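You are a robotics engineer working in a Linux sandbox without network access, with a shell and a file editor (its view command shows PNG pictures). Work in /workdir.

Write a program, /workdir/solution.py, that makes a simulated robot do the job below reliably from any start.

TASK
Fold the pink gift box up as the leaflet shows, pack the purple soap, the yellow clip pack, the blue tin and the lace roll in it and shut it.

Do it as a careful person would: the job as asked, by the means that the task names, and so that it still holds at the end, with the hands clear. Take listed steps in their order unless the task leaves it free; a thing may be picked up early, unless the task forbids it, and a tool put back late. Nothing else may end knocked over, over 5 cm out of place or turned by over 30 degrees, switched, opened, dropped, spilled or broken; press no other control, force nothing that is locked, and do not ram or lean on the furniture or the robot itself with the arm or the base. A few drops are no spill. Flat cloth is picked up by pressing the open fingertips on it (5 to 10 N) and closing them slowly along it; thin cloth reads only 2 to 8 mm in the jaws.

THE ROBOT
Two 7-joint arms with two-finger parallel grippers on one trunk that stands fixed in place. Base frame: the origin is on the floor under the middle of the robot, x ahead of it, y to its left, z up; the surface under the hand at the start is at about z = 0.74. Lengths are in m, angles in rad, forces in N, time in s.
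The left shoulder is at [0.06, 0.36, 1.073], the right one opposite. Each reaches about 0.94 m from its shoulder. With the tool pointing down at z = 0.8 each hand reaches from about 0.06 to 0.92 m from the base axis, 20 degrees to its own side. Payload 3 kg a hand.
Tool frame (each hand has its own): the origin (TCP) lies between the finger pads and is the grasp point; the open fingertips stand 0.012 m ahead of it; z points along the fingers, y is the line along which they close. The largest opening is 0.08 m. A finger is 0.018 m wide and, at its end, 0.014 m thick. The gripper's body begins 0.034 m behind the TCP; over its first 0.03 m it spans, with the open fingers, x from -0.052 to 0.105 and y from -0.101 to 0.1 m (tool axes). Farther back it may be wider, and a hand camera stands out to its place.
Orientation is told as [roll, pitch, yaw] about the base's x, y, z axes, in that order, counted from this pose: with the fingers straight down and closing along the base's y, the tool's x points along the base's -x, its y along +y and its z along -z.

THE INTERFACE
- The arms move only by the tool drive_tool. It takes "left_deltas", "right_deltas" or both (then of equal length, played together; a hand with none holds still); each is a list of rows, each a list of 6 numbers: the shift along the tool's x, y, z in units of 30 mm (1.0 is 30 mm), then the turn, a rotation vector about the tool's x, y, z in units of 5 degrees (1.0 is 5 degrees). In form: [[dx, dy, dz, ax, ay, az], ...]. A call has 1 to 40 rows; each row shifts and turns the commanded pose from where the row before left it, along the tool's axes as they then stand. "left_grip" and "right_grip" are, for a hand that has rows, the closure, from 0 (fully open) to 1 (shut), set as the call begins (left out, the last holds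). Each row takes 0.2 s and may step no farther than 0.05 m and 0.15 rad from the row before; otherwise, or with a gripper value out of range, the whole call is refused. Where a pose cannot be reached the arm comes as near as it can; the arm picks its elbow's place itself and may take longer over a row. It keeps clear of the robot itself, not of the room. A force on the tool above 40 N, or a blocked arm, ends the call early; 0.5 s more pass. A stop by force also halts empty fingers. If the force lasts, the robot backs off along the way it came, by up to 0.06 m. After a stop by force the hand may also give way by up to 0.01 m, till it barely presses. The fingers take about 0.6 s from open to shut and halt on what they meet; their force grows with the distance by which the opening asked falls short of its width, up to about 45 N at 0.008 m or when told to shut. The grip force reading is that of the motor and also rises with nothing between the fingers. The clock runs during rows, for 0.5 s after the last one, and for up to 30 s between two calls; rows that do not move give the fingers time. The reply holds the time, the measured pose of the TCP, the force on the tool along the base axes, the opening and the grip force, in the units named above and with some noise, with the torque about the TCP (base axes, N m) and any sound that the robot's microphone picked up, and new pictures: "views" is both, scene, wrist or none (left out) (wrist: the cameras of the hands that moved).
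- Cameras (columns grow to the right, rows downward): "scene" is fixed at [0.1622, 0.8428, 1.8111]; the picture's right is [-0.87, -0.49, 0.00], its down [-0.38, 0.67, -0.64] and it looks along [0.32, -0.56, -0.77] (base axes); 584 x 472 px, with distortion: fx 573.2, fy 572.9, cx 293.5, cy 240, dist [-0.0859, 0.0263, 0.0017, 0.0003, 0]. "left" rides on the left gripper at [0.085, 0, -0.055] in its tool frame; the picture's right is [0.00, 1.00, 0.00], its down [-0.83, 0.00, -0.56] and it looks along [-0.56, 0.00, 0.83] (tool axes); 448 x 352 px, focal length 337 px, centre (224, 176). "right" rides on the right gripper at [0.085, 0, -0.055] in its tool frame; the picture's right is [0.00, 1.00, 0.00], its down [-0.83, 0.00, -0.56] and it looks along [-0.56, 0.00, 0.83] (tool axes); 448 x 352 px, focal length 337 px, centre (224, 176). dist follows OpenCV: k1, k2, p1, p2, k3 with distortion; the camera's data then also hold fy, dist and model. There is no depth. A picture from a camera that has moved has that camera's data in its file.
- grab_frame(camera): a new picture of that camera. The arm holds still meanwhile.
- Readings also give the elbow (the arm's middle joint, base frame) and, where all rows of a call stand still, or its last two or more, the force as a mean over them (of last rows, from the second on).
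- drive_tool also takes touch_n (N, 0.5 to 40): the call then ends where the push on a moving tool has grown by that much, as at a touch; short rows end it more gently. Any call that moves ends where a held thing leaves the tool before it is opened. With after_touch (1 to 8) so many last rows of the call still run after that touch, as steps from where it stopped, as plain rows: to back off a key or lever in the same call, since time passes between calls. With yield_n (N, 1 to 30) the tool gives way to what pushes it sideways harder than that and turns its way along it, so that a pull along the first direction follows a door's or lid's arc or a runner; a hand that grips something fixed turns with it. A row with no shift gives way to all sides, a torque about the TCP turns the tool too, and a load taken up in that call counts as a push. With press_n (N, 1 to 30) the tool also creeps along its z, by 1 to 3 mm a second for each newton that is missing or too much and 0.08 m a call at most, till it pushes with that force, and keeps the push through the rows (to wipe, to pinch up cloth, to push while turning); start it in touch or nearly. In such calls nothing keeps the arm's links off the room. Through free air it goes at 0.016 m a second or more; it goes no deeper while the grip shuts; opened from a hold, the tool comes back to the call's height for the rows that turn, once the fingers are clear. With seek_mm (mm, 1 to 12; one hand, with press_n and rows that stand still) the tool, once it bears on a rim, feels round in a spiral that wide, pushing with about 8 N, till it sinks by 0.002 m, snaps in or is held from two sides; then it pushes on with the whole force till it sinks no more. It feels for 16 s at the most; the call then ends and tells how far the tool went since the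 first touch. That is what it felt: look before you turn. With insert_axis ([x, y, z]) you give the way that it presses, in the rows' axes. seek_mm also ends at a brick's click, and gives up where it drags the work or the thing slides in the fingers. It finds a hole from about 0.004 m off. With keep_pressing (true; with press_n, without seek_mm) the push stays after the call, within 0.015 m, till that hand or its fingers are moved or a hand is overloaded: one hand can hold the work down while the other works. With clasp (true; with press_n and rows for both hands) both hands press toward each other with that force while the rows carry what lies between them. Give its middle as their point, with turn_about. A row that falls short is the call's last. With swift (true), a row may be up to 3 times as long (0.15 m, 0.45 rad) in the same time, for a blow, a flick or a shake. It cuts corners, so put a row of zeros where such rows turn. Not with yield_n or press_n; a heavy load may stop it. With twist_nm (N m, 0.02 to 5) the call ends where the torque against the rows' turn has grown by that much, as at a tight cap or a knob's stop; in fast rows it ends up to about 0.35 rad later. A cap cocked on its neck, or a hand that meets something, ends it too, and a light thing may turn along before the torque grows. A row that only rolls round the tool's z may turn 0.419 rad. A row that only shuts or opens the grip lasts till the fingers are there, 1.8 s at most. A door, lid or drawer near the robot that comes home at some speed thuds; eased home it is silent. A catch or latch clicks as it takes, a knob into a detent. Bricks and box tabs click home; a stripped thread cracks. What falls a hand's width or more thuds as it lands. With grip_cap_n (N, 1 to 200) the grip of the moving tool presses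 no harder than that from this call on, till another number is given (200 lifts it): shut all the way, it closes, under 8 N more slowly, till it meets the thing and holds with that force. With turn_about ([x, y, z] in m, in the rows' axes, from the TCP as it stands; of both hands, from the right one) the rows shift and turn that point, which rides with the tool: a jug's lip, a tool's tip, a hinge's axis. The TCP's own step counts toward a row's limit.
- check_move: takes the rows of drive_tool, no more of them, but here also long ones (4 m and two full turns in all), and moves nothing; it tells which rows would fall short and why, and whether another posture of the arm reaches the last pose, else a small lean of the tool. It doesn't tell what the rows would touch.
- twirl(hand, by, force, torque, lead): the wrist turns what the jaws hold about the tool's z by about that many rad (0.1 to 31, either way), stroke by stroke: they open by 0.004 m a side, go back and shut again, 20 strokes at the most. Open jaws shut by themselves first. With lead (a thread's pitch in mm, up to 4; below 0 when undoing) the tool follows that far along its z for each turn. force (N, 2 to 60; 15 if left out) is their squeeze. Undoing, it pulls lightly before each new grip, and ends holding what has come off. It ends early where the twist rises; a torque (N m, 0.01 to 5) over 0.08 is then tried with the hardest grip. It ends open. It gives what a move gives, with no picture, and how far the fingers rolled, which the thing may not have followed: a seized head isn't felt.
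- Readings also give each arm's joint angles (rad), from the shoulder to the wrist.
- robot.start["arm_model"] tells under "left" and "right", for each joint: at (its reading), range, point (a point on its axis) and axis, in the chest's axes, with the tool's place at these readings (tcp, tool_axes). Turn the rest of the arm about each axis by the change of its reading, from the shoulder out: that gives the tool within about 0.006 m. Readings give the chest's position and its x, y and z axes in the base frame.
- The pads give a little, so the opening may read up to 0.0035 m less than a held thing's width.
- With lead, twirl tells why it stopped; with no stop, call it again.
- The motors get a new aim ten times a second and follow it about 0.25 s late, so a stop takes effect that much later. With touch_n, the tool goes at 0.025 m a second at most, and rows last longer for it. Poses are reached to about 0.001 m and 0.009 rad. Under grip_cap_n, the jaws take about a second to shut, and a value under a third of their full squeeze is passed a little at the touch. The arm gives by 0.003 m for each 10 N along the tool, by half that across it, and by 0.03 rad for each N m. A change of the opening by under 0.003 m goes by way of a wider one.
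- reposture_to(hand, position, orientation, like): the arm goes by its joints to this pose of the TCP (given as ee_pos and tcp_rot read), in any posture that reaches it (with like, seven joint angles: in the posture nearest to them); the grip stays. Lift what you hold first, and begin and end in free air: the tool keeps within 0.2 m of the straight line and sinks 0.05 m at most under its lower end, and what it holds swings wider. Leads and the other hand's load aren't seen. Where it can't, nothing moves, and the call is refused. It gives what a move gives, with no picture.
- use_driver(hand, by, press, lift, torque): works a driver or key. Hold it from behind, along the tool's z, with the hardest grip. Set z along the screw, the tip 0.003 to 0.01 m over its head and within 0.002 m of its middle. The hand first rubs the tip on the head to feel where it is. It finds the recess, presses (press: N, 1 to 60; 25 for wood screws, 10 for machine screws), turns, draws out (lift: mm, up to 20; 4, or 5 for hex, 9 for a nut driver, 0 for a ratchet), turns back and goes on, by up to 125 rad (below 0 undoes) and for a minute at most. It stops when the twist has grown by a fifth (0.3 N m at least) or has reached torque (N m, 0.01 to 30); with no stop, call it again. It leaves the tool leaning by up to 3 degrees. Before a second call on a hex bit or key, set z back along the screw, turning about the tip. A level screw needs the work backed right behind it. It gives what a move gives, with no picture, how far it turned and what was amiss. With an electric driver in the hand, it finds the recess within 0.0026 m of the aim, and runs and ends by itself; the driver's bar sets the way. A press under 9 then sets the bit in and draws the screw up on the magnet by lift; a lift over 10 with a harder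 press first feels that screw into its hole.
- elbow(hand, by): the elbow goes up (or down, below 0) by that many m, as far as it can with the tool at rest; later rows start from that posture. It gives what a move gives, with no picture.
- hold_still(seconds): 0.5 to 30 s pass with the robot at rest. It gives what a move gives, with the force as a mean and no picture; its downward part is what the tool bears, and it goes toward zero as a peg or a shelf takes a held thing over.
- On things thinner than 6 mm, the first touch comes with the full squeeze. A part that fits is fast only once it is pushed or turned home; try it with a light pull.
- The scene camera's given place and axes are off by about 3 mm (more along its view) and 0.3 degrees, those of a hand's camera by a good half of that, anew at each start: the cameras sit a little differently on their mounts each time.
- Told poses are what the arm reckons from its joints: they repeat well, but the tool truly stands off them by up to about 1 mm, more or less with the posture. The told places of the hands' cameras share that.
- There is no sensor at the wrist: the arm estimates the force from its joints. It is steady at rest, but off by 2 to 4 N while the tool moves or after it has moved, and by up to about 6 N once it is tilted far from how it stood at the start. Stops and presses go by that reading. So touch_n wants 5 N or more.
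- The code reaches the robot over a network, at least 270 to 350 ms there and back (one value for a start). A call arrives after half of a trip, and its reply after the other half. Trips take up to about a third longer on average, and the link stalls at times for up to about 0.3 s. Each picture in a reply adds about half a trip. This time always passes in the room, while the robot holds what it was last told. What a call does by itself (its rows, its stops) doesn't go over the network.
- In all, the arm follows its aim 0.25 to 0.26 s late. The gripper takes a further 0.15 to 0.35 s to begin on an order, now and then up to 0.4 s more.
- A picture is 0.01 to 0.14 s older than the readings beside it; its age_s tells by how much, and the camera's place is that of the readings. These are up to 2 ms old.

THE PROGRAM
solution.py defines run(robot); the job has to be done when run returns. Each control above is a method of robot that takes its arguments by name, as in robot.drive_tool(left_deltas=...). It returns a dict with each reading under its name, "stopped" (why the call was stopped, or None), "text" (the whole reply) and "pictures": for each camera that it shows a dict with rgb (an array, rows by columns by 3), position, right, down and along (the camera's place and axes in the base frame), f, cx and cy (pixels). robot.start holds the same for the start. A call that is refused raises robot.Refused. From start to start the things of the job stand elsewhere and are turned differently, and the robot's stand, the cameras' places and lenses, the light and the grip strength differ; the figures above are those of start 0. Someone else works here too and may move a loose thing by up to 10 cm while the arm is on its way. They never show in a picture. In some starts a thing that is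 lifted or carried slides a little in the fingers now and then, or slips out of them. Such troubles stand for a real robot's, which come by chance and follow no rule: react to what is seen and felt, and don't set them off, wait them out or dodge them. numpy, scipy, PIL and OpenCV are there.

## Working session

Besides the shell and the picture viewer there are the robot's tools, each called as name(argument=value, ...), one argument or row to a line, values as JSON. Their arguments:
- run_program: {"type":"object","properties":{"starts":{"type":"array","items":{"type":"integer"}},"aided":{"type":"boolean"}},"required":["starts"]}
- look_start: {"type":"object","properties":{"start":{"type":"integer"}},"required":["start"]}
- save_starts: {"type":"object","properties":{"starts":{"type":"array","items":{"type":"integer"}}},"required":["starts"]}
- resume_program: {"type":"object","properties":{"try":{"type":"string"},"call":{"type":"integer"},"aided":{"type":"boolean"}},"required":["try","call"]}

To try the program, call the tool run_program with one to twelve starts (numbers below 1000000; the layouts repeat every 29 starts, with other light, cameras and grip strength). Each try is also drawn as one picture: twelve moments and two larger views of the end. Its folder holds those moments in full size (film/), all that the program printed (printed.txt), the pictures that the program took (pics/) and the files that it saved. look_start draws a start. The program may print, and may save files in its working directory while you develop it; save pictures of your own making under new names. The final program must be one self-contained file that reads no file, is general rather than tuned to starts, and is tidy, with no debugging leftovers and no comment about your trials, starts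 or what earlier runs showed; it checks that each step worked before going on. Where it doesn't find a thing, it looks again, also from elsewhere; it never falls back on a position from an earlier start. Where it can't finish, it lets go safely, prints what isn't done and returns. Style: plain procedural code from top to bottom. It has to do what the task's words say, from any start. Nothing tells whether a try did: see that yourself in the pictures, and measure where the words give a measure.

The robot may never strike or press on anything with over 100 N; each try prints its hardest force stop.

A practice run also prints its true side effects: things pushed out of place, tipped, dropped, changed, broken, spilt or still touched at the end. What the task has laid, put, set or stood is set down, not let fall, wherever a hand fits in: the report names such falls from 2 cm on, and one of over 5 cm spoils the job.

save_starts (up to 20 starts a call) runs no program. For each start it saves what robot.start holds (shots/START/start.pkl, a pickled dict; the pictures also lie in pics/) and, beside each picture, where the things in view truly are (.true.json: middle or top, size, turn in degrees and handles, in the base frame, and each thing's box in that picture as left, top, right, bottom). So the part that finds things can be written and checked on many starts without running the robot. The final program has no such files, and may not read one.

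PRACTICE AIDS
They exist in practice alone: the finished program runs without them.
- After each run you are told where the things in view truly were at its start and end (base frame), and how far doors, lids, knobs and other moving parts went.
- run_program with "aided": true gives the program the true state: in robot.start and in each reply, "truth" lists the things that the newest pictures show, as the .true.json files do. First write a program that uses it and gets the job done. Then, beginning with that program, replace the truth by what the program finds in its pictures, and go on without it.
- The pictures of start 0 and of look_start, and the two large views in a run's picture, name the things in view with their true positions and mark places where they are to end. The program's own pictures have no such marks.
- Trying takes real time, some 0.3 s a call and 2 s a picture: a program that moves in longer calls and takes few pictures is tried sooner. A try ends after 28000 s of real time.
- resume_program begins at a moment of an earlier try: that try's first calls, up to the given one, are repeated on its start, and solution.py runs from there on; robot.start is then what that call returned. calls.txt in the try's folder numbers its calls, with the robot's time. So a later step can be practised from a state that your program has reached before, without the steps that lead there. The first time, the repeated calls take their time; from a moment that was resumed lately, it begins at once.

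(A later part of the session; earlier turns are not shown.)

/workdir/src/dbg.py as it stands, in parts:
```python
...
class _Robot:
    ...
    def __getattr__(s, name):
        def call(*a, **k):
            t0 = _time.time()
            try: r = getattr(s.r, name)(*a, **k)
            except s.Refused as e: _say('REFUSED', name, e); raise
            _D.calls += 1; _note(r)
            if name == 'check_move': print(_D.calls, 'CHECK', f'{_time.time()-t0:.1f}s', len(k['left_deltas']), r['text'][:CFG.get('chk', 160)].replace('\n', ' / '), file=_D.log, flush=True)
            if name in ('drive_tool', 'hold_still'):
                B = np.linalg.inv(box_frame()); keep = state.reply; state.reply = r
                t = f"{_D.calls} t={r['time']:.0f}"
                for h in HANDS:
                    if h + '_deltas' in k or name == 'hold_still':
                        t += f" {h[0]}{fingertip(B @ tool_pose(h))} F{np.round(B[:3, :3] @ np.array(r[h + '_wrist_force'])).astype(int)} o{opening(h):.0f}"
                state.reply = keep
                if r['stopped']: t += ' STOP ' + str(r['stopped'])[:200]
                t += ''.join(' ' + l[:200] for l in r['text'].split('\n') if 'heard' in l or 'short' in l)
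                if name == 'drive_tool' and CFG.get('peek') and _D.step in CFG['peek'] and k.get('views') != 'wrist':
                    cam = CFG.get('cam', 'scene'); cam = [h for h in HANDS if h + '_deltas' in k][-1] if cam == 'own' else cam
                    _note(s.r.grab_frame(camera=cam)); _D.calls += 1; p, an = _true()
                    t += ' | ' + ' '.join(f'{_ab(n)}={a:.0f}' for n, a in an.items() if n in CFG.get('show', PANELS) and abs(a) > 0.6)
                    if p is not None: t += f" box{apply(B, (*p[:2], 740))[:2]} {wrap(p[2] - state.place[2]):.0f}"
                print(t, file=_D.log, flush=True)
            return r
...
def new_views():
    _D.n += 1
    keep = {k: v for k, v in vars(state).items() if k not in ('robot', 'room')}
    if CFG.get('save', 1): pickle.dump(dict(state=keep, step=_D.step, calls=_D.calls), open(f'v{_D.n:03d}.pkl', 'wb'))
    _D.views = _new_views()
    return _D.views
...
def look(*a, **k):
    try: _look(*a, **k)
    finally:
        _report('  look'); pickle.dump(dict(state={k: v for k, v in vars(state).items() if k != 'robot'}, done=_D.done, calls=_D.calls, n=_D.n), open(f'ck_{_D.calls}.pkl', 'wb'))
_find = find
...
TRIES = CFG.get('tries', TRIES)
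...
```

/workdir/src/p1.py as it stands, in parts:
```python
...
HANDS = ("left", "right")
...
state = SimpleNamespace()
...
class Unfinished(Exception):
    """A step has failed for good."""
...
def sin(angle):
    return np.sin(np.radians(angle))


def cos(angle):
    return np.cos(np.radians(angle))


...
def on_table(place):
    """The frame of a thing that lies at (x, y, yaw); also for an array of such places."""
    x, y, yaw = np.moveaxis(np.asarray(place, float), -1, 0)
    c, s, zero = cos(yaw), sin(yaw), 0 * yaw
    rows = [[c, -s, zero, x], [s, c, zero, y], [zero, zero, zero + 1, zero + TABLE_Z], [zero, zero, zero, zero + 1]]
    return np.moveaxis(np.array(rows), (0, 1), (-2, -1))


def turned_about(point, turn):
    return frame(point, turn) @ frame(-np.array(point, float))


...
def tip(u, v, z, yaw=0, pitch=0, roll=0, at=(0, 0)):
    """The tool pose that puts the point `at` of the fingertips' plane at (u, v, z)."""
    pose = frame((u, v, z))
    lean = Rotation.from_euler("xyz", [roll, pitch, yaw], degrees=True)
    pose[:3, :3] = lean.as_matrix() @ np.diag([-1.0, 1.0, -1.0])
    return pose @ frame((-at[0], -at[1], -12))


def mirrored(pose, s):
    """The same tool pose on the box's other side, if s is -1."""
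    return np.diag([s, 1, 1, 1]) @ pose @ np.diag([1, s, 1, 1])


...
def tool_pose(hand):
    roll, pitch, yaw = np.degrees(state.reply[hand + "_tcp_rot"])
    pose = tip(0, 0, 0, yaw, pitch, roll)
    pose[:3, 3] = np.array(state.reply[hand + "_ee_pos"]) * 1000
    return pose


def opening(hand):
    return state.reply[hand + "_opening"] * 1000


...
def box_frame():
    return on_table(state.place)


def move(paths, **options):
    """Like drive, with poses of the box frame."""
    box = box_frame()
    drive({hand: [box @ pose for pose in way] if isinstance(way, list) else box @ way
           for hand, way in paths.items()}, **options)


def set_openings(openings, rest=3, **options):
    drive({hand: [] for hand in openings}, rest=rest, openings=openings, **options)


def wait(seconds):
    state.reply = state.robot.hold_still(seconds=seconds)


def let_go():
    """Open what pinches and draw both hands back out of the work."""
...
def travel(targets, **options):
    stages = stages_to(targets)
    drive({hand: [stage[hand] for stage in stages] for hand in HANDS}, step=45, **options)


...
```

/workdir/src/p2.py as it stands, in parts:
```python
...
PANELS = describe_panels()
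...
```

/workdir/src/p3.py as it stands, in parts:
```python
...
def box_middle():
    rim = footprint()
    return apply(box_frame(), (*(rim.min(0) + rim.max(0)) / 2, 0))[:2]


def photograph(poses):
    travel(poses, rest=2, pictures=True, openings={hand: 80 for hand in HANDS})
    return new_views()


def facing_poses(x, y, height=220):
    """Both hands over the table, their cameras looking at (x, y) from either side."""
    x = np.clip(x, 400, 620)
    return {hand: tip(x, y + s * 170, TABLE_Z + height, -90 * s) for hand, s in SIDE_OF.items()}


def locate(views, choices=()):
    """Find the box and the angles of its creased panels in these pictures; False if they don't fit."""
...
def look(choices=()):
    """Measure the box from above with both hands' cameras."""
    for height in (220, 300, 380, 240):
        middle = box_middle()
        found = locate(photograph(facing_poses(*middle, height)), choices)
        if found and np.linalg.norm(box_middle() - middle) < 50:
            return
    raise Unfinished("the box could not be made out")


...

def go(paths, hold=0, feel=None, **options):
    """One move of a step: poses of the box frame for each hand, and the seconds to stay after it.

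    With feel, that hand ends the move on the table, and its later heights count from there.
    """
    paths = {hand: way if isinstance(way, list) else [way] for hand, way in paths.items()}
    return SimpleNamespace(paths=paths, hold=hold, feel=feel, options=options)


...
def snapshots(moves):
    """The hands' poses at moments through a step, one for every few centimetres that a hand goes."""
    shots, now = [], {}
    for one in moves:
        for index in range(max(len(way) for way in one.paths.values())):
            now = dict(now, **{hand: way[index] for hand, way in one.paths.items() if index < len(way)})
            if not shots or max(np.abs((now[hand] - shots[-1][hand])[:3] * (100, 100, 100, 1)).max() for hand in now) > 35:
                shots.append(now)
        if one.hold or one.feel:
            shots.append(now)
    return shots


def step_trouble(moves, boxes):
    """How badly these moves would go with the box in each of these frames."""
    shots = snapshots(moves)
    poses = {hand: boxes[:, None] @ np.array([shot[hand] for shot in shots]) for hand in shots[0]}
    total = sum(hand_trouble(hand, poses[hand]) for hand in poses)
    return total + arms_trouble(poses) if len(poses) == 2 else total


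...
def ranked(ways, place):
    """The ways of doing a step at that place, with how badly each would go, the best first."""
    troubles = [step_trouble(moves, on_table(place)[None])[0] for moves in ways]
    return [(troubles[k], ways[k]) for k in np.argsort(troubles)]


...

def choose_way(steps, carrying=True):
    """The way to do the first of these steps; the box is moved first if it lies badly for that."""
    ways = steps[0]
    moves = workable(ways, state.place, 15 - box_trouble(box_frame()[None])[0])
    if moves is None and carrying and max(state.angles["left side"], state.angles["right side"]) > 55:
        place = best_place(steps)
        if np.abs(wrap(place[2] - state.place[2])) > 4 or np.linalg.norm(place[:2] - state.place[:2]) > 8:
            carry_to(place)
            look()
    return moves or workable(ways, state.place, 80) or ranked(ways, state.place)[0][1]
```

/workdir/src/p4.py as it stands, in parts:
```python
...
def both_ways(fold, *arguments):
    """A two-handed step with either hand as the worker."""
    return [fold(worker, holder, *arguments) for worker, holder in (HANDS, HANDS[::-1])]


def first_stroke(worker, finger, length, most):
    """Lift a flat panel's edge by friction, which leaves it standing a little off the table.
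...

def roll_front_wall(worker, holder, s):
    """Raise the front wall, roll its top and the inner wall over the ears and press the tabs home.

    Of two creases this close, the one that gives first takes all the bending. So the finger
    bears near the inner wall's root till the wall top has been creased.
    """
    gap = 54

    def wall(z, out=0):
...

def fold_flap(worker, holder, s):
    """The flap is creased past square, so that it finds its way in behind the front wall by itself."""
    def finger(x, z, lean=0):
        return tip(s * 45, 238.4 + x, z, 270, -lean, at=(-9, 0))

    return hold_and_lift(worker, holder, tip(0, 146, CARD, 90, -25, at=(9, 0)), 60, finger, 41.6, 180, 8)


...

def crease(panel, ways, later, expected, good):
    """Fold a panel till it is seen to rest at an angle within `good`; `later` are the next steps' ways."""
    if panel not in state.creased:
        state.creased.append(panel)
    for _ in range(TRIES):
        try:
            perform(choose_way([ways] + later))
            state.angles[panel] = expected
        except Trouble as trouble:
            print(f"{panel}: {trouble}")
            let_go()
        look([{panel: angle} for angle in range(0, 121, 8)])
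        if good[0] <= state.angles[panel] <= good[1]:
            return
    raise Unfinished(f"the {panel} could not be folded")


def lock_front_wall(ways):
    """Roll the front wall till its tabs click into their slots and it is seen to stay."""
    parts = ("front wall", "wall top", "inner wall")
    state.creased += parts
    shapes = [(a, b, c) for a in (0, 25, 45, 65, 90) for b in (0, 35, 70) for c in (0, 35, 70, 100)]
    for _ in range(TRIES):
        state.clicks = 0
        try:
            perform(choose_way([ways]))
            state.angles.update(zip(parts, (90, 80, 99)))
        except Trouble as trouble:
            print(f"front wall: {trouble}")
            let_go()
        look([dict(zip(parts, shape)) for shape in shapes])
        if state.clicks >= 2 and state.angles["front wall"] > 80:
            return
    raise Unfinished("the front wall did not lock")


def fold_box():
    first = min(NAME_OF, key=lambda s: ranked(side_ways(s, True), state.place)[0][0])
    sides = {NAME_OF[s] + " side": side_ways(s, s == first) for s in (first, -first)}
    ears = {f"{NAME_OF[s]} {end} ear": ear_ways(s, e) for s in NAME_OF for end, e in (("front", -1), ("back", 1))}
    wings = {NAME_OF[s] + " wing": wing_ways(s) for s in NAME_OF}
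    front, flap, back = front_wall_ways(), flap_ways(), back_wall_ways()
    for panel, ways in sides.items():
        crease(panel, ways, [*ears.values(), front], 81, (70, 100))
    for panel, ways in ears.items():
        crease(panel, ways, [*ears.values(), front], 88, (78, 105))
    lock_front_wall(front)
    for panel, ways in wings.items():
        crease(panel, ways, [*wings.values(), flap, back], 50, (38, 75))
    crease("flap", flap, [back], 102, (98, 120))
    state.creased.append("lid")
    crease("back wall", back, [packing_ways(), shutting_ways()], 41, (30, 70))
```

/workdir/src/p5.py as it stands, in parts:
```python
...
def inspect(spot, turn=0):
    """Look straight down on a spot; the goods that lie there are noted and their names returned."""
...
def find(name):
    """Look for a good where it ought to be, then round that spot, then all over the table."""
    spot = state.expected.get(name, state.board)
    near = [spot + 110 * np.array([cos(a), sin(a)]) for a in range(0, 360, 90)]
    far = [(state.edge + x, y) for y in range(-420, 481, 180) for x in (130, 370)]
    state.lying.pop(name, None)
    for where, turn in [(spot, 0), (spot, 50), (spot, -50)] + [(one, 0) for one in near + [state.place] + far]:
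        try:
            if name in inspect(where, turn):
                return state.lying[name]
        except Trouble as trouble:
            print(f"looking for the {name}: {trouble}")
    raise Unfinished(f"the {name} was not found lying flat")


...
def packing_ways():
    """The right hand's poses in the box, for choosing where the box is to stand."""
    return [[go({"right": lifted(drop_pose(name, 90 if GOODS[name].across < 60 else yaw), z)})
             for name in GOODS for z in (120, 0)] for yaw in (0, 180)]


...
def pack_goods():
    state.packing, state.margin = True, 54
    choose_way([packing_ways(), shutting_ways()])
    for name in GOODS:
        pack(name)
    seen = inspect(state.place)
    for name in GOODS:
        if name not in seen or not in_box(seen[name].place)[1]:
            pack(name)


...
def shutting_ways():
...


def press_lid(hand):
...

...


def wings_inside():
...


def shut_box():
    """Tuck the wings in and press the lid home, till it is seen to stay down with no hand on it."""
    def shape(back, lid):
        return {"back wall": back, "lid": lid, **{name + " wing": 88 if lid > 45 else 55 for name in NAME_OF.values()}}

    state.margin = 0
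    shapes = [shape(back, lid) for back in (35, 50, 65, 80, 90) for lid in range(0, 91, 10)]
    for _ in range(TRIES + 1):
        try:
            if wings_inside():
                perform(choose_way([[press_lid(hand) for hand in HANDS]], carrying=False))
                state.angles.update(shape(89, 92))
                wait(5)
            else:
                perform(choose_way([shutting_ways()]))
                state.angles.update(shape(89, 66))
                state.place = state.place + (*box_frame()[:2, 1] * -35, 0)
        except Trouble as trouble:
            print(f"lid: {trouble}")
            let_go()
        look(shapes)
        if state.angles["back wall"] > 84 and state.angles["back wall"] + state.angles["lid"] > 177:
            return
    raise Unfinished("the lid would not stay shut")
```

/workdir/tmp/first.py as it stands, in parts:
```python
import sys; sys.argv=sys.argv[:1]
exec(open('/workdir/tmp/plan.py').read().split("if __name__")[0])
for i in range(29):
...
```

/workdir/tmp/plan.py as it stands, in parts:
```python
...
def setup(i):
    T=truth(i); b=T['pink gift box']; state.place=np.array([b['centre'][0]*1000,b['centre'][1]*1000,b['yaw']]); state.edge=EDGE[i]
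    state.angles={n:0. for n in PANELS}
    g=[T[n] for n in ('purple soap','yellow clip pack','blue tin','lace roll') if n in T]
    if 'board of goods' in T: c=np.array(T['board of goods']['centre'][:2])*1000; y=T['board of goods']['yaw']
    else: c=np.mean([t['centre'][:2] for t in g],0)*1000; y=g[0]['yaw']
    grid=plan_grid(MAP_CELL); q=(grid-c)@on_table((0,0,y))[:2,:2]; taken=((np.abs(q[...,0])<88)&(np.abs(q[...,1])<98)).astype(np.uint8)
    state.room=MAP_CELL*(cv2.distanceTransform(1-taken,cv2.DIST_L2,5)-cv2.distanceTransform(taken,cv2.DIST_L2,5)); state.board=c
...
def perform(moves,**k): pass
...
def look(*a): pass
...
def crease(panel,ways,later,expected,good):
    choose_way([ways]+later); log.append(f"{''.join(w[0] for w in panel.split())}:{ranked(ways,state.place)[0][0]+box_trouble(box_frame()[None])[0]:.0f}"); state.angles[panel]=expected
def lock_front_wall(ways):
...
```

```bash
cd /workdir && python3 - <<'EOF'
p='/workdir/src/p4.py'; s=open(p).read()
a=s.index('def roll_front_wall'); b=s.index('def fold_flap')
s=s[:a]+'''def curl_front_wall(worker, s):
    """Raise the flat front wall and roll its top and the inner wall over the ears, with open jaws.

    Of two creases this close, the one that gives first takes all the bending. So the finger
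    bears near the inner wall's root till the wall top has been creased.
    """
    gap = 54

    def finger(v, z, u=-52):
        return mirrored(tip(u, v, z, 0, 0, -3 if z < 30 else 0, at=(0, gap / 2 + 14)), s)

    def toward(angle):
        return np.array([-cos(angle), sin(angle)])

    def bearing(front, top, inner, out):
        """The point of the inner wall's face that is `out` from its root, with the creases at these angles."""
        root = (-66.7, 1.5) + 49 * toward(front) + 6.5 * toward(front + top)
        return root + out * toward(front + top + inner) - 1.5 * toward(front + top + inner + 90)

    def raising(angle):
        front = (angle - 15) / 1.4
        v, z = bearing(front, (angle - front) / 2, (angle - front) / 2, 47 if angle < 90 else 40)
        return finger(v, max(4, z - 7) if angle < 90 else z)

    return finger(-185, 90, 15), gap, [
        *first_stroke(worker, lambda x, z: finger(-122.2 - x, z, 15), 46.8, 48),
        go({worker: [finger(-160, 40, 15), finger(-180, 30, 15), finger(-180, 7), finger(-180, 4)]}, step=10),
        go({worker: [raising(a) for a in range(20, 131, 5)]}, hold=5),
        go({worker: [raising(a) for a in range(120, 89, -10)] + [finger(-145, 85), finger(-145, 56)]}, step=12),
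        go({worker: [finger(-112, 66), finger(-85, 73), finger(*bearing(86, 14, 14, 18))]}, step=5),
        go({worker: [finger(*bearing(86, top, min(24, 6 + top / 1.8), 18)) for top in range(20, 71, 5)]}, hold=3),
        go({worker: [finger(-38, 60), finger(-18, 60), finger(-18, 38)]}, step=4)]


def scoop_front_wall(worker, s):
    """Stand a front wall up that is curled already: one finger pushes it, the other comes down inside."""
    def jaws(v, z, roll=38):
        return mirrored(tip(-52, v, z, 0, 0, roll, at=(0, -20)), s)

    return jaws(-130, 90), 40, [
        go({worker: jaws(-130, 33)}, step=12),
        go({worker: [jaws(-97, 33), jaws(-69, 36)] + [jaws(-69, 37, roll) for roll in range(36, -1, -3)]}, step=4)]


def roll_front_wall(worker, holder, s, start):
    """After `start` has brought the jaws astride the wall, pinch it and press the tabs home with the palm."""
    def wall(z, out=0):
        return mirrored(tip(91.5 + out, 30, z, 90, 25), s)

    def astride(z, v=-63.5, lean=0):
        return mirrored(turned_about((0, -66.7, 1.5), (lean, 0, 0)) @ tip(-52, v, z), s)

    def rock(most):
        """If the tabs jam on the base, leaning the wall outward lifts them."""
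        return go({worker: [astride(14, lean=a) for a in (*range(most), *[most] * 4, *range(most, -1, -1))]},
                  rest=2, unless=lambda: tabs_home() or opening(worker) < 11.5)

    hover, gap, moves = start(worker, s)
    latch = [go({worker: astride(14, -60)}, openings={worker: 18}, step=2, rest=2, unless=tabs_home),
             go({worker: astride(14)}, openings={worker: 0}, step=2, rest=4, unless=tabs_home), rock(5), rock(9),
             go({worker: []}, grip_cap_n=7, rest=4, unless=tabs_home),
             go({worker: astride(3)}, step=1.5, rest=3, unless=tabs_home)]
    return [go({holder: wall(90, 4), worker: hover}, openings={holder: 40, worker: gap}),
            go({holder: wall(30, 4)}, step=20), go({holder: wall(30)}, openings={holder: 0}, rest=4), *moves,
            go({worker: astride(38, -54)}, openings={worker: 30}, step=4, rest=2),
            go({worker: astride(14, -54)}, step=4), *latch, *latch,
            go({worker: astride(12), holder: []}, openings={worker: 30, holder: 34}, step=4, rest=2),
            go({worker: astride(80), holder: wall(90, 2)}, step=20)]


def tabs_home():
    return state.clicks >= 2


def front_wall_ways(start):
    return both_ways(roll_front_wall, 1, start) + both_ways(roll_front_wall, -1, start)


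'''+s[b:]
a=s.index('def crease('); b=s.index('def fold_box')
s=s[:a]+'''def crease(panel, ways, later, expected, good):
    """Fold a panel till it is seen to rest at an angle within `good`; `later` are the next steps' ways."""
    state.creased.append(panel)
    for _ in range(TRIES):
        if attempt(panel, [ways] + later):
            state.angles[panel] = expected
        look([{panel: angle} for angle in range(0, 121, 8)])
        if good[0] <= state.angles[panel] <= good[1]:
            return
    raise Unfinished(f"the {panel} could not be folded")


def lock_front_wall():
    """Roll the front wall till its tabs click into their slots and it is seen to stay."""
    parts = ("front wall", "wall top", "inner wall")
    state.creased += parts
    shapes = [(a, b, c) for a in (0, 25, 45, 65, 90) for b in (0, 25, 50, 80) for c in (0, 25, 50, 75, 100)]
    for _ in range(TRIES):
        if state.angles["front wall"] < 80:
            state.clicks = 0
        curled = sum(state.angles[part] for part in parts) > 125
        if attempt("front wall", [front_wall_ways(scoop_front_wall if curled else curl_front_wall)]):
            state.angles.update(zip(parts, (90, 80, 99)))
        look([dict(zip(parts, shape)) for shape in shapes])
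        if tabs_home() and state.angles["front wall"] > 80:
            return
    raise Unfinished("the front wall did not lock")


'''+s[b:]
s=s.replace("front, flap, back = front_wall_ways(),","front, flap, back = front_wall_ways(curl_front_wall),").replace("    lock_front_wall(front)","    lock_front_wall()")
open(p,'w').write(s)

p='/workdir/src/p3.py'; s=open(p).read()
s=s.replace('''def go(paths, hold=0, feel=None, **options):
    """One move of a step: poses of the box frame for each hand, and the seconds to stay after it.

    With feel, that hand ends the move on the table, and its later heights count from there.
    """''','''def go(paths, hold=0, feel=None, unless=bool, **options):
    """One move of a step: poses of the box frame for each hand, and the seconds to stay after it.

    With feel, that hand ends the move on the table, and its later heights count from there.
    The move is left out if unless() is true when its turn comes.
    """''').replace("feel=feel, options=options)","feel=feel, unless=unless, options=options)")
s=s.replace('''    for one in moves:
        move({hand''','''    for one in moves:
        if one.unless():
            continue
        move({hand''')
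s=s.replace('''    troubles = [step_trouble(moves, on_table(place)[None])[0] for moves in ways]
''','''    troubles = [step_trouble(moves, on_table(place)[None])[0] + 12 * sum(moves is one for one in state.tried)
                for moves in ways]
''')
s=s.replace('''    for height in (220, 300, 380, 240):
        middle = box_middle()
        found = locate(photograph(facing_poses(*middle, height)), choices)
        if found and np.linalg.norm(box_middle() - middle) < 50:
            return
''','''    for height in (220, 300, 380, 240):
        middle = box_middle()
        found = locate(photograph(facing_poses(*middle, height)), choices)
        if found and np.linalg.norm(box_middle() - middle) < 50:
            return
''')
s=s.replace('''def photograph(poses):
    travel(poses, rest=2, pictures=True, openings={hand: 80 for hand in HANDS})
    return new_views()
''','''def photograph(poses):
    """Pictures from these poses or, if the arms can't get there, from where they have stopped."""
    try:
        travel(poses, rest=2, pictures=True, openings={hand: 80 for hand in HANDS})
    except Trouble as trouble:
        print("on the way to a look:", trouble)
        set_openings({hand: 80 for hand in HANDS}, pictures=True)
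    return new_views()
''')
s+='''

def attempt(name, steps, carrying=True):
    """Choose a way to do the first of these steps and play it; False if that broke off."""
    try:
        moves = choose_way(steps, carrying)
        state.tried.append(moves)
        perform(moves)
        return True
    except Trouble as trouble:
        print(f"{name}: {trouble}")
        let_go()
        return False
'''
s=s.replace("def choose_way(steps, carrying=True):","def choose_way(steps, carrying):")
open(p,'w').write(s)

p='/workdir/src/p5.py'; s=open(p).read()
a=s.index('''        try:
            if wings_inside():'''); b=s.index("        look(shapes)")
s=s[:a]+'''        if wings_inside():
            if attempt("lid", [[press_lid(hand) for hand in HANDS]], carrying=False):
                state.angles.update(shape(89, 92))
                wait(5)
        elif attempt("lid", [shutting_ways()]):
            state.angles.update(shape(89, 66))
            state.place = state.place + (*box_frame()[:2, 1] * -35, 0)
'''+s[b:]
s=s.replace('''    choose_way([packing_ways(), shutting_ways()])
''','''    try:
        choose_way([packing_ways(), shutting_ways()], carrying=True)
    except Trouble as trouble:
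        print("moving the box:", trouble)
        let_go()
        look()
''')
s=s.replace('''        try:
            if name in inspect(where, turn):
                return state.lying[name]
        except Trouble as trouble:
            print(f"looking for the {name}: {trouble}")
''','''        if name in inspect(where, turn):
            return state.lying[name]
''')
open(p,'w').write(s)

open('/workdir/src/p9.py','w').write('''

# ---------------------------------------------------------------- the job

def begin(robot):
    state.robot, state.reply = robot, robot.start
    state.aim = {hand: tool_pose(hand) for hand in HANDS}
    state.mount = {hand: np.zeros(6) for hand in HANDS}
    state.pinching = {hand: False for hand in HANDS}
    state.place = np.array([520.0, 170.0, 0.0])
    state.angles = {name: 0.0 for name in PANELS}
    state.white, state.lying, state.expected = {}, {}, {}
    state.creased, state.tried = [], []
    state.clicks, state.packing, state.margin = 0, False, 14


def run(robot):
    begin(robot)
    jobs = [("finding the box", survey), ("folding the box", fold_box), ("packing the goods", pack_goods),
            ("shutting the lid", shut_box)]
    for number, (_, job) in enumerate(jobs):
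        try:
            job()
        except (Trouble, Unfinished) as trouble:
            let_go()
            print(f"Stopped: {trouble}. Not done: {', '.join(name for name, _ in jobs[number:])}.")
            return
    print("The box is folded, packed and shut.")
''')
p='/workdir/src/dbg.py'; s=open(p).read()
s=s.replace("if k != 'robot'}","if k not in ('robot', 'tried')}").replace("if k not in ('robot', 'room')}","if k not in ('robot', 'room', 'tried')}")
s=s.replace("o{opening(h):.0f}\"","o{opening(h):.0f}\" + (f\"/{r[h + '_grasp_force']:.0f}\" if r[h + '_grasp_force'] > 3 else '')")
open(p,'w').write(s)
p='/workdir/tmp/plan.py'; s=open(p).read()
s=s.replace("choose_way([ways]+later);","choose_way([ways]+later,True);").replace("def lock_front_wall(ways):\n","def lock_front_wall():\n    ways=front_wall_ways(curl_front_wall)\n").replace("state.angles={n:0. for n in PANELS}","state.angles={n:0. for n in PANELS}; state.tried=[]")
open(p,'w').write(s)
EOF
./build.sh '{"tries":3}'; (python3 tmp/plan.py 0 1 2 3 4 5 6 7 8 9 10 11 12 13 14 > tmp/pl1.txt & python3 tmp/plan.py 15 16 17 18 19 20 21 22 23 24 25 26 27 28 > tmp/pl2.txt; wait); cat tmp/pl1.txt tmp/pl2.txt | cut -c1-230
```

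```text
1761 solution.py
0 300 rs:-3 [216,80,-60] ls:-7 rfe:-5 rbe:-5 lfe:-3 lbe:-6 fw:-5 [168,60,-60] rw:1 lw:4 f:-0 bw:0 [216,120,-70] p:0 r0/0 l1/0 r-1/0 r6/0 s:2 1s
1 300 ls:-6 rs:-3 [216,40,-60] rfe:-5 rbe:-5 lfe:-3 lbe:-6 fw:-5 [168,-20,-50] rw:-2 lw:-3 f:-2 bw:-2 p:-2 r68/0 r-2/0 r-0/0 r-0/0 [204,0,-100] s:-1 2s
2 300 rs:22 [216,60,-60] ls:-7 rfe:-5 rbe:-5 lfe:-3 lbe:-6 fw:-5 [168,-20,-50] rw:-2 lw:-3 f:-2 bw:-2 p:-2 r-1/0 r-0/0 r0/0 r-2/0 [204,0,-80] s:-1 2s
3 250 ls:-6 rs:-3 [240,80,-50] rfe:-6 rbe:1 lfe:12 lbe:-7 fw:-6 [204,60,-130] rw:-3 lw:6 f:-3 [252,0,-50] bw:-4 p:-2 r-4/0 r-3/0 r-4/0 r-3/0 s:-0 1s
4 250 ls:-5 rs:-4 rfe:-3 rbe:-2 [228,60,-60] lfe:-2 lbe:-5 [240,60,-50] fw:-6 [192,20,-50] rw:-2 lw:-3 f:-2 [252,60,-50] bw:-5 [252,120,-70] p:0 l1/0 r-2/0 r-1/0 r-3/0 [276,60,-60] s:0 2s
5 400 ls:-4 [216,100,-100] rs:-4 rfe:0 rbe:-2 lfe:-1 lbe:-2 [204,20,-50] fw:-3 [72,-20,-50] rw:-2 lw:-2 f:-2 bw:-5 p:-2 r-1/0 r1/0 r0/0 r-1/0 [108,0,-80] s:-1 2s
6 250 ls:-9 rs:-9 rfe:-9 [240,80,-50] rbe:1 lfe:12 lbe:-7 fw:-6 [192,-20,-50] rw:-3 lw:-3 f:-3 [252,0,-50] bw:-4 p:-2 r-5/0 l1/0 r-6/0 r-5/0 s:-0 1s
7 400 ls:-4 [132,180,-80] rs:-6 rfe:-3 rbe:10 lfe:-3 lbe:-5 [204,240,-130] fw:-2 [60,280,-130] rw:-2 lw:-1 f:-3 [108,140,-70] bw:-2 [108,180,-70] p:1 l-0/0 r-1/0 r-0/0 l0/0 [144,120,-60] s:1 1s
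8 250 rs:-5 [216,180,-90] ls:-8 rfe:-4 [192,260,-120] rbe:-6 [204,140,-50] lfe:14 lbe:1 [240,160,-50] fw:-5 [144,100,-50] rw:-4 lw:-4 f:-3 [240,160,-60] bw:-3 [252,200,-70] p:1 l-2/0 l0/0 l-1/0 l-0/0 [276,180,-120] s:14 2s
9 350 rs:12 ls:12 rfe:-4 [216,100,-110] rbe:-4 lfe:-3 lbe:-3 fw:7 rw:8 [132,200,-120] lw:-0 [120,140,-50] f:0 bw:-4 [192,160,-120] p:1 l0/0 r-5/0 r-4/0 l-1/0 s:6 1s
10 300 ls:-7 rs:-6 rfe:-4 [216,100,-60] rbe:-4 lfe:0 lbe:-6 fw:-5 [192,140,-120] rw:-1 lw:2 f:0 bw:2 p:0 r-4/0 l-0/0 r-5/0 r-3/0 [204,60,-70] s:-1 1s
11 300 rs:-5 ls:13 [216,40,-60] rfe:-5 rbe:-5 lfe:-3 lbe:-6 fw:-5 [168,-20,-50] rw:-2 lw:-3 f:-2 bw:-2 [192,20,-70] p:-1 r-6/0 r-5/0 r-5/0 l1/0 s:-1 1s
12 250 rs:-10 ls:-8 rfe:-6 [240,100,-50] rbe:10 lfe:14 lbe:-7 fw:-6 [192,60,-50] rw:2 lw:1 f:-2 [228,80,-50] bw:-5 [276,160,-60] p:1 l0/0 r-2/0 r-0/0 l0/0 [276,100,-60] s:11 1s
13 350 rs:-4 [216,60,-70] ls:-6 rfe:2 rbe:-4 lfe:-1 lbe:-4 fw:7 [120,40,-60] rw:-1 lw:-2 f:-0 bw:-2 [156,80,-70] p:-0 r-1/0 r-3/0 r-1/0 r-3/0 s:-1 1s
14 300 ls:-5 [216,200,-70] rs:-7 rfe:-3 [216,240,-100] rbe:-4 lfe:4 lbe:-4 [204,140,-50] fw:-5 [96,100,-50] rw:-4 lw:-4 f:-3 [228,160,-60] bw:-2 [204,200,-70] p:1 l0/0 r0/0 r4/0 l1/0 [240,140,-60] s:5 1s
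15 350 ls:15 [180,220,-80] rs:-6 rfe:-2 [72,300,-120] rbe:-6 [180,220,-90] lfe:-3 lbe:-4 [204,180,-50] fw:-3 [60,100,-50] rw:-1 lw:1 f:-2 [192,160,-60] bw:-2 [156,200,-70] p:2 l1/0 l-1/0 l1/0 l0/0 [192,140,-60] s:3 2s
16 300 ls:-5 [216,80,-60] rs:-6 rfe:-5 rbe:-5 lfe:-3 lbe:-6 fw:-5 [168,20,-60] rw:-1 lw:-2 f:-1 bw:0 [204,60,-70] p:-1 r-2/0 r-4/0 r-4/0 r-2/0 s:-1 1s
17 350 ls:-1 [216,100,-110] rs:-5 rfe:13 rbe:-4 lfe:-3 lbe:-3 fw:7 rw:8 [120,40,-60] lw:-2 f:-0 bw:-2 [156,100,-70] p:-0 r-3/0 r-3/0 r-2/0 r-4/0 s:0 1s
18 300 rs:-4 [216,80,-60] ls:-7 rfe:-5 rbe:-5 lfe:-3 lbe:-6 fw:-5 [168,60,-60] rw:1 lw:4 f:-0 bw:0 [216,100,-70] p:0 r-4/0 r-2/0 r-3/0 r-2/0 s:-0 1s
19 250 ls:-10 rs:-9 rfe:-8 [240,80,-50] rbe:1 lfe:12 lbe:-7 fw:-6 [192,20,-50] rw:-2 lw:-3 f:-2 [252,0,-50] bw:-4 p:10 r-6/0 r-4/0 r-5/0 r-5/0 s:-0 1s
20 250 ls:-5 rs:-1 [240,140,-50] rfe:-6 [192,200,-120] rbe:-7 [216,100,-60] lfe:-4 lbe:-8 [240,140,-50] fw:-6 [192,100,-60] rw:2 lw:6 f:-1 [228,100,-60] bw:-4 [276,180,-120] p:1 r-5/0 l-1/0 l-2/0 r-4/0 s:14 2s
21 350 ls:-4 rs:-1 [204,20,-60] rfe:-4 rbe:-4 lfe:7 lbe:-5 fw:4 [120,-20,-50] rw:-2 lw:-2 f:-2 bw:-4 [144,0,-70] p:-2 r-5/0 r-3/0 r-3/0 r-5/0 s:-1 1s
22 400 ls:-3 [216,100,-110] rs:-4 [216,40,-90] rfe:-0 rbe:-3 lfe:-1 lbe:5 [204,160,-130] fw:-2 [72,40,-60] rw:-1 lw:-2 f:-0 bw:-4 [108,80,-70] p:-0 r-3/0 r-1/0 r-3/0 r-2/0 s:-1 2s
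23 350 ls:-3 rs:-3 rfe:-1 rbe:-0 lfe:12 lbe:1 [204,60,-50] fw:-4 [120,-20,-50] rw:-2 lw:-2 f:-2 bw:-4 [144,20,-70] p:-1 r-3/0 r-4/0 r-5/0 r-3/0 s:-1 1s
24 350 ls:-1 [216,80,-110] rs:-6 rfe:6 rbe:-4 lfe:-3 lbe:-3 fw:7 [120,-20,-50] rw:-2 lw:-2 f:-2 bw:-4 p:-2 r-2/0 r1/0 r-1/0 r-0/0 [156,0,-80] s:-1 1s
25 300 rs:-5 [216,140,-70] ls:-7 rfe:-4 [228,120,-90] rbe:1 lfe:2 lbe:6 [204,160,-50] fw:-5 [156,120,-70] rw:-1 lw:4 [168,120,-50] f:-0 bw:-1 [216,180,-70] p:1 l0/0 l-1/0 l1/0 l-1/0 [228,120,-120] s:1 2s
26 300 rs:-1 [216,120,-80] ls:-7 rfe:-4 rbe:2 lfe:-4 lbe:-6 fw:15 [192,180,-120] rw:-0 lw:2 [168,120,-50] f:-0 bw:-2 [240,140,-120] p:1 r-4/0 l-1/0 l-1/0 r-3/0 s:2 1s
27 300 rs:-6 ls:-6 rfe:-2 [228,140,-90] rbe:1 lfe:2 lbe:1 [204,160,-50] fw:-5 [156,120,-70] rw:-1 lw:4 [168,120,-50] f:-0 bw:-2 [216,160,-70] p:1 l-1/0 l0/0 l1/0 l-1/0 s:12 1s
28 250 rs:1 ls:2 rfe:6 [156,240,-130] rbe:-7 [228,100,-60] lfe:-2 lbe:-5 [240,120,-50] fw:-6 [192,80,-60] rw:0 lw:-2 f:-1 [228,100,-60] bw:-4 [276,140,-60] p:1 r-1/0 l-1/0 l1/0 l0/0 [276,80,-60] s:6 2s
```

run_program(
  starts=[1,7,14,17,0,4,8,12,15,20,22,26],
  aided=true,
)

```text
start 1: the program ran to its end; ended at 1289 s after 414 calls; force stops 1, the hardest at 40 N; side effects: none; picture: runs/076_start1/film.png
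truly, at the start (base frame, m): pink gift box middle [0.549, 0.064, 0.741], turned -19.0 degrees; purple soap middle [0.709, -0.2, 0.757], turned -38.0 degrees; pink gift box inside top [0.55, 0.065, 0.743], turned -19.0 degrees; yellow clip pack middle [0.776, -0.252, 0.756], turned -38.0 degrees; blue tin middle [0.72, -0.323, 0.757], turned -38.0 degrees; lace roll middle [0.653, -0.272, 0.757], turned -38.0 degrees; board of goods middle [0.716, -0.26, 0.744], turned -38.0 degrees; pink gift box back wall middle [0.579, 0.15, 0.741], turned to -0.0 degrees (shut 90.0, open 0.0); pink gift box left back ear middle [0.469, 0.188, 0.741], turned to 0.0 degrees (shut 90.0, open 0.0); pink gift box lid middle [0.607, 0.231, 0.741], turned to -0.0 degrees (shut 90.0, open 0.0); pink gift box left side middle [0.439, 0.102, 0.741], turned to 0.0 degrees (shut 90.0, open 0.0); pink gift box right back ear middle [0.688, 0.111, 0.741], turned to 0.0 degrees (shut 90.0, open 0.0); pink gift box left lid wing middle [0.509, 0.268, 0.741], turned to 0.0 degrees (shut 90.0, open 0.0); pink gift box right side middle [0.659, 0.025, 0.741], turned to 0.0 degrees (shut 90.0, open 0.0); pink gift box right lid wing middle [0.708, 0.199, 0.741], turned to 0.0 degrees (shut 90.0, open 0.0); pink gift box front wall middle [0.519, -0.023, 0.741], turned to -0.0 degrees (shut 90.0, open 0.0)
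truly, at the end (base frame, m): pink gift box right lid wing middle [0.456, -0.071, 0.77], turned to 87.8 degrees (shut 90.0, open 0.0); pink gift box left lid wing middle [0.486, 0.101, 0.77], turned to 87.9 degrees (shut 90.0, open 0.0); pink gift box right side middle [0.452, -0.075, 0.766], turned to 89.7 degrees (shut 90.0, open 0.0); pink gift box left side middle [0.483, 0.106, 0.766], turned to 89.9 degrees (shut 90.0, open 0.0); pink gift box wall top middle [0.405, 0.027, 0.791], turned to 83.0 degrees (shut 90.0, open 0.0); pink gift box lid middle [0.473, 0.015, 0.788], turned to 92.6 degrees (shut 90.0, open 0.0); pink gift box lid flap middle [0.417, 0.024, 0.767], turned to 101.8 degrees (shut 90.0, open 0.0); pink gift box inner wall middle [0.409, 0.026, 0.767], turned to 96.1 degrees (shut 90.0, open 0.0); pink gift box front wall middle [0.402, 0.027, 0.766], turned to 89.5 degrees (shut 90.0, open 0.0); pink gift box back wall middle [0.533, 0.004, 0.766], turned to 89.4 degrees (shut 90.0, open 0.0); board of goods middle [0.716, -0.26, 0.744], turned -38.0 degrees
truly, parts that move: pink gift box back wall turns from 90 (shut) to 0 (open) degrees: -0 at the start, -1.2 to 90.5 on the way, 89.4 at the end; pink gift box left back ear turns from 90 (shut) to 0 (open) degrees: 0 at the start, -0.2 to 150.5 on the way, 89.6 at the end; pink gift box lid turns from 90 (shut) to 0 (open) degrees: -0 at the start, -0 to 92.6 on the way, 92.6 at the end; pink gift box left side turns from 90 (shut) to 0 (open) degrees: 0 at the start, 0 to 133 on the way, 89.9 at the end; pink gift box right back ear turns from 90 (shut) to 0 (open) degrees: 0 at the start, -2.6 to 150.7 on the way, 89.6 at the end; pink gift box left lid wing turns from 90 (shut) to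 0 (open) degrees: 0 at the start, -0.1 to 93.9 on the way, 87.9 at the end; pink gift box right side turns from 90 (shut) to 0 (open) degrees: 0 at the start, 0 to 135.7 on the way, 89.7 at the end; pink gift box right lid wing turns from 90 (shut) to 0 (open) degrees: 0 at the start, 0 to 98.2 on the way, 87.8 at the end
.2,-0.3,-0.7] WT=44/83 RW=2
  look v31 c227 t=730 at[470,-19,-50] mm=0.000 err[0.2,-0.4,0.3] WT=42/83 RW=53
left wing (call 227, real 830)
left wing: stopped in row 8 (left hand): the force on the tool passed its limit at 40 N (the readings are from after the stop); the commanded pose is now the measured one
  look v33 c237 t=756 at[470,-18,-50] mm=0.000 err[0.5,-0.1,0.3] WT=41/83 LW=1/0
  look v35 c253 t=801 at[472,-19,-49] mm=0.000 err[-0.0,0.3,-0.3] WT=42/83 LW=51/50
flap (call 253, real 908)
  look v37 c269 t=858 at[475,-19,-49] mm=0.000 err[-0.3,0.5,-0.6] WT=42/83 LF=103/103
back wall (call 269, real 962)
  look v39 c281 t=898 at[468,-25,-49] mm=0.000 err[0.8,0.0,-0.1] WT=41/83 BW=38
yellow clip pack (call 282, real 1002)
  find v40 c283 L8 [ 775.3 -251.4  142.3] err[-0.7  0.6]
  find v43 c295 L3 in[32.1  5.3] y-1 err[0.1 0.5]
   box v43 c295 t=937 at[467,-26,-49] mm=0.000 err[-0.0,0.2,0.1] WT=40/83
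  find v45 c305 L3 in[58.8  6.1] y-0 err[-0.7  1. ]
   box v45 c305 t=961 at[467,-26,-49] mm=0.000 err[-0.0,0.3,0.1] WT=39/83
lace roll (call 305, real 1042)
  find v46 c306 L8 [ 652.9 -271.3   22.6] err[-0.1  0.7]
lace roll: a finger came down on something
  find v48 c313 L8 [ 683.1 -275.1   14.4] err[-0.9 -0.1]
  find v51 c325 L3 in[-32.6  26.7] y0 err[-0.6  0.3]
   box v51 c325 t=1017 at[467,-26,-49] mm=0.000 err[-0.3,0.3,0.2] WT=39/83
  find v53 c335 L3 in[-56.7  28.6] y0 err[-0.2  0.8]
   box v53 c335 t=1042 at[467,-26,-49] mm=0.000 err[-0.4,0.3,0.2] WT=40/83
blue tin (call 335, real 1096)
  find v54 c336 L8 [ 719.7 -323.5   82.7] err[-0.3 -0.5]
  find v57 c348 L3 in[-32.8 -20.1] y0 err[ 0.1 -0.1]
   box v57 c348 t=1081 at[467,-26,-49] mm=0.000 err[-0.2,0.4,0.1] WT=40/83
  find v59 c358 L3 in[-58.  -18.8] y0 err[-0.7  2.7]
   box v59 c358 t=1105 at[467,-26,-49] mm=0.000 err[-0.4,0.3,0.1] WT=42/83
purple soap (call 358, real 1137)
  find v60 c359 L8 [ 708.9 -199.8  142.3] err[-0.1  0.2]
  find v63 c371 L3 in[3.6 7.2] y0 err[-0.4 -0. ]
   box v63 c371 t=1147 at[467,-26,-49] mm=0.000 err[-0.2,0.0,0.2] FW=84/90 WT=43/83
shut (call 372, real 1170)
  carry [ 504.    0. -100.]
  look v66 c382 t=1177 at[506,0,-100] mm=0.000 err[0.6,0.3,0.2] WT=42/83 BW=36 L=3/2 LF=103/103 RW=53/52 LW=51/51
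  look v68 c403 t=1250 at[467,16,-100] mm=0.000 err[0.7,-0.4,-0.3] WT=42/83 BW=90 L=65/64 LF=102/103 RW=88/88 LW=88/88
  look v70 c414 t=1289 at[468,15,-100] mm=0.000 err[0.3,-0.5,-0.1] WT=39/83 BW=89 L=93/93 LF=102/102 RW=88/88 LW=88/88
The box is folded, packed and shut.

start 7: the program ran to its end; ended at 157 s after 45 calls; force stops 1, the hardest at 40 N; side effects: none; picture: runs/076_start7/film.png
truly, at the start (base frame, m): pink gift box middle [0.581, 0.207, 0.741], turned 1.0 degrees; purple soap middle [0.559, -0.118, 0.757], turned 61.0 degrees; pink gift box inside top [0.581, 0.209, 0.743], turned 1.0 degrees; yellow clip pack middle [0.6, -0.045, 0.756], turned 61.0 degrees; blue tin middle [0.68, -0.09, 0.757], turned 61.0 degrees; lace roll middle [0.639, -0.163, 0.757], turned 61.0 degrees; board of goods middle [0.617, -0.103, 0.744], turned 61.0 degrees; pink gift box left side middle [0.464, 0.205, 0.741], turned to 0.0 degrees (shut 90.0, open 0.0); pink gift box left back ear middle [0.463, 0.296, 0.741], turned to 0.0 degrees (shut 90.0, open 0.0); pink gift box left front ear middle [0.466, 0.113, 0.741], turned to -0.0 degrees (shut 90.0, open 0.0); pink gift box back wall middle [0.579, 0.298, 0.741], turned to -0.0 degrees (shut 90.0, open 0.0); pink gift box front wall middle [0.582, 0.116, 0.741], turned to -0.0 degrees (shut 90.0, open 0.0); pink gift box left lid wing middle [0.473, 0.386, 0.741], turned to 0.0 degrees (shut 90.0, open 0.0); pink gift box wall top middle [0.582, 0.088, 0.741], turned to -0.0 degrees (shut 90.0, open 0.0); pink gift box inner wall middle [0.583, 0.06, 0.741], turned to -0.0 degrees (shut 90.0, open 0.0); pink gift box lid middle [0.578, 0.384, 0.741], turned to -0.0 degrees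 (shut 90.0, open 0.0)
truly, at the end (base frame, m): pink gift box middle [0.584, 0.208, 0.741], turned 0.0 degrees; purple soap middle [0.559, -0.118, 0.757], turned 61.0 degrees; pink gift box inside top [0.584, 0.21, 0.743], turned 0.0 degrees; yellow clip pack middle [0.6, -0.045, 0.756], turned 61.0 degrees; blue tin middle [0.68, -0.09, 0.757], turned 61.0 degrees; lace roll middle [0.639, -0.163, 0.757], turned 61.0 degrees; pink gift box wall top middle [0.585, 0.089, 0.742], turned to -0.0 degrees (shut 90.0, open 0.0); pink gift box front wall middle [0.585, 0.117, 0.742], turned to 0.0 degrees (shut 90.0, open 0.0); pink gift box inner wall middle [0.585, 0.062, 0.742], turned to -0.0 degrees (shut 90.0, open 0.0); pink gift box lid flap middle [0.582, 0.467, 0.742], turned to -0.0 degrees (shut 90.0, open 0.0); pink gift box lid middle [0.583, 0.386, 0.742], turned to 0.0 degrees (shut 90.0, open 0.0); pink gift box right lid wing middle [0.688, 0.389, 0.742], turned to 0.0 degrees (shut 90.0, open 0.0); pink gift box left lid wing middle [0.478, 0.388, 0.742], turned to 0.0 degrees (shut 90.0, open 0.0); pink gift box left front ear middle [0.469, 0.115, 0.742], turned to 0.0 degrees (shut 90.0, open 0.0); pink gift box right front ear middle [0.701, 0.117, 0.742], turned to 0.0 degrees (shut 90.0, open 0.0); pink gift box back wall middle [0.584, 0.3, 0.741], turned to 0.0 degrees (shut 90.0, open 0.0)
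truly, parts that move: pink gift box left side turns from 90 (shut) to 0 (open) degrees: 0 at the start, 0 to 1.8 on the way, 1.8 at the end; pink gift box left back ear turns from 90 (shut) to 0 (open) degrees: 0 at the start, 0 to 0.1 on the way, 0.1 at the end; pink gift box left front ear turns from 90 (shut) to 0 (open) degrees: -0 at the start, -0 to -0 on the way, 0 at the end; pink gift box back wall turns from 90 (shut) to 0 (open) degrees: -0 at the start, -0 to 0.1 on the way, 0 at the end; pink gift box front wall turns from 90 (shut) to 0 (open) degrees: -0 at the start, -0 to -0 on the way, 0 at the end; pink gift box left lid wing turns from 90 (shut) to 0 (open) degrees: 0 at the start, 0 to 0 on the way, 0 at the end; pink gift box wall top turns from 90 (shut) to 0 (open) degrees: -0 at the start, -0 to -0 on the way, -0 at the end; pink gift box inner wall turns from 90 (shut) to 0 (open) degrees: -0 at the start, -0 to -0 on the way, -0 at the end
survey (call 0, real 0)
  edge 398.0 v3 c3 t=15 at[580,207,1] mm=0.000 err[-1.1,-0.1,-0.2]
left side (call 3, real 15)
  look v5 c19 t=72 at[582,208,0] mm=0.000 err[-1.1,0.0,0.1] LS=-0
  look v7 c35 t=127 at[583,208,0] mm=0.000 err[-0.8,-0.4,0.4] LS=1
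left side: stopped in row 10 (left hand): the force on the tool passed its limit at 40 N (the readings are from after the stop); the commanded pose is now the measured one
  look v9 c45 t=156 at[584,208,0] mm=0.000 err[-0.4,0.5,0.4] LS=2
Stopped: the left side could not be folded. Not done: folding the box, packing the goods, shutting the lid.

start 14: the program ran to its end; ended at 148 s after 97 calls; force stops 0; side effects: none; picture: runs/076_start14/film.png
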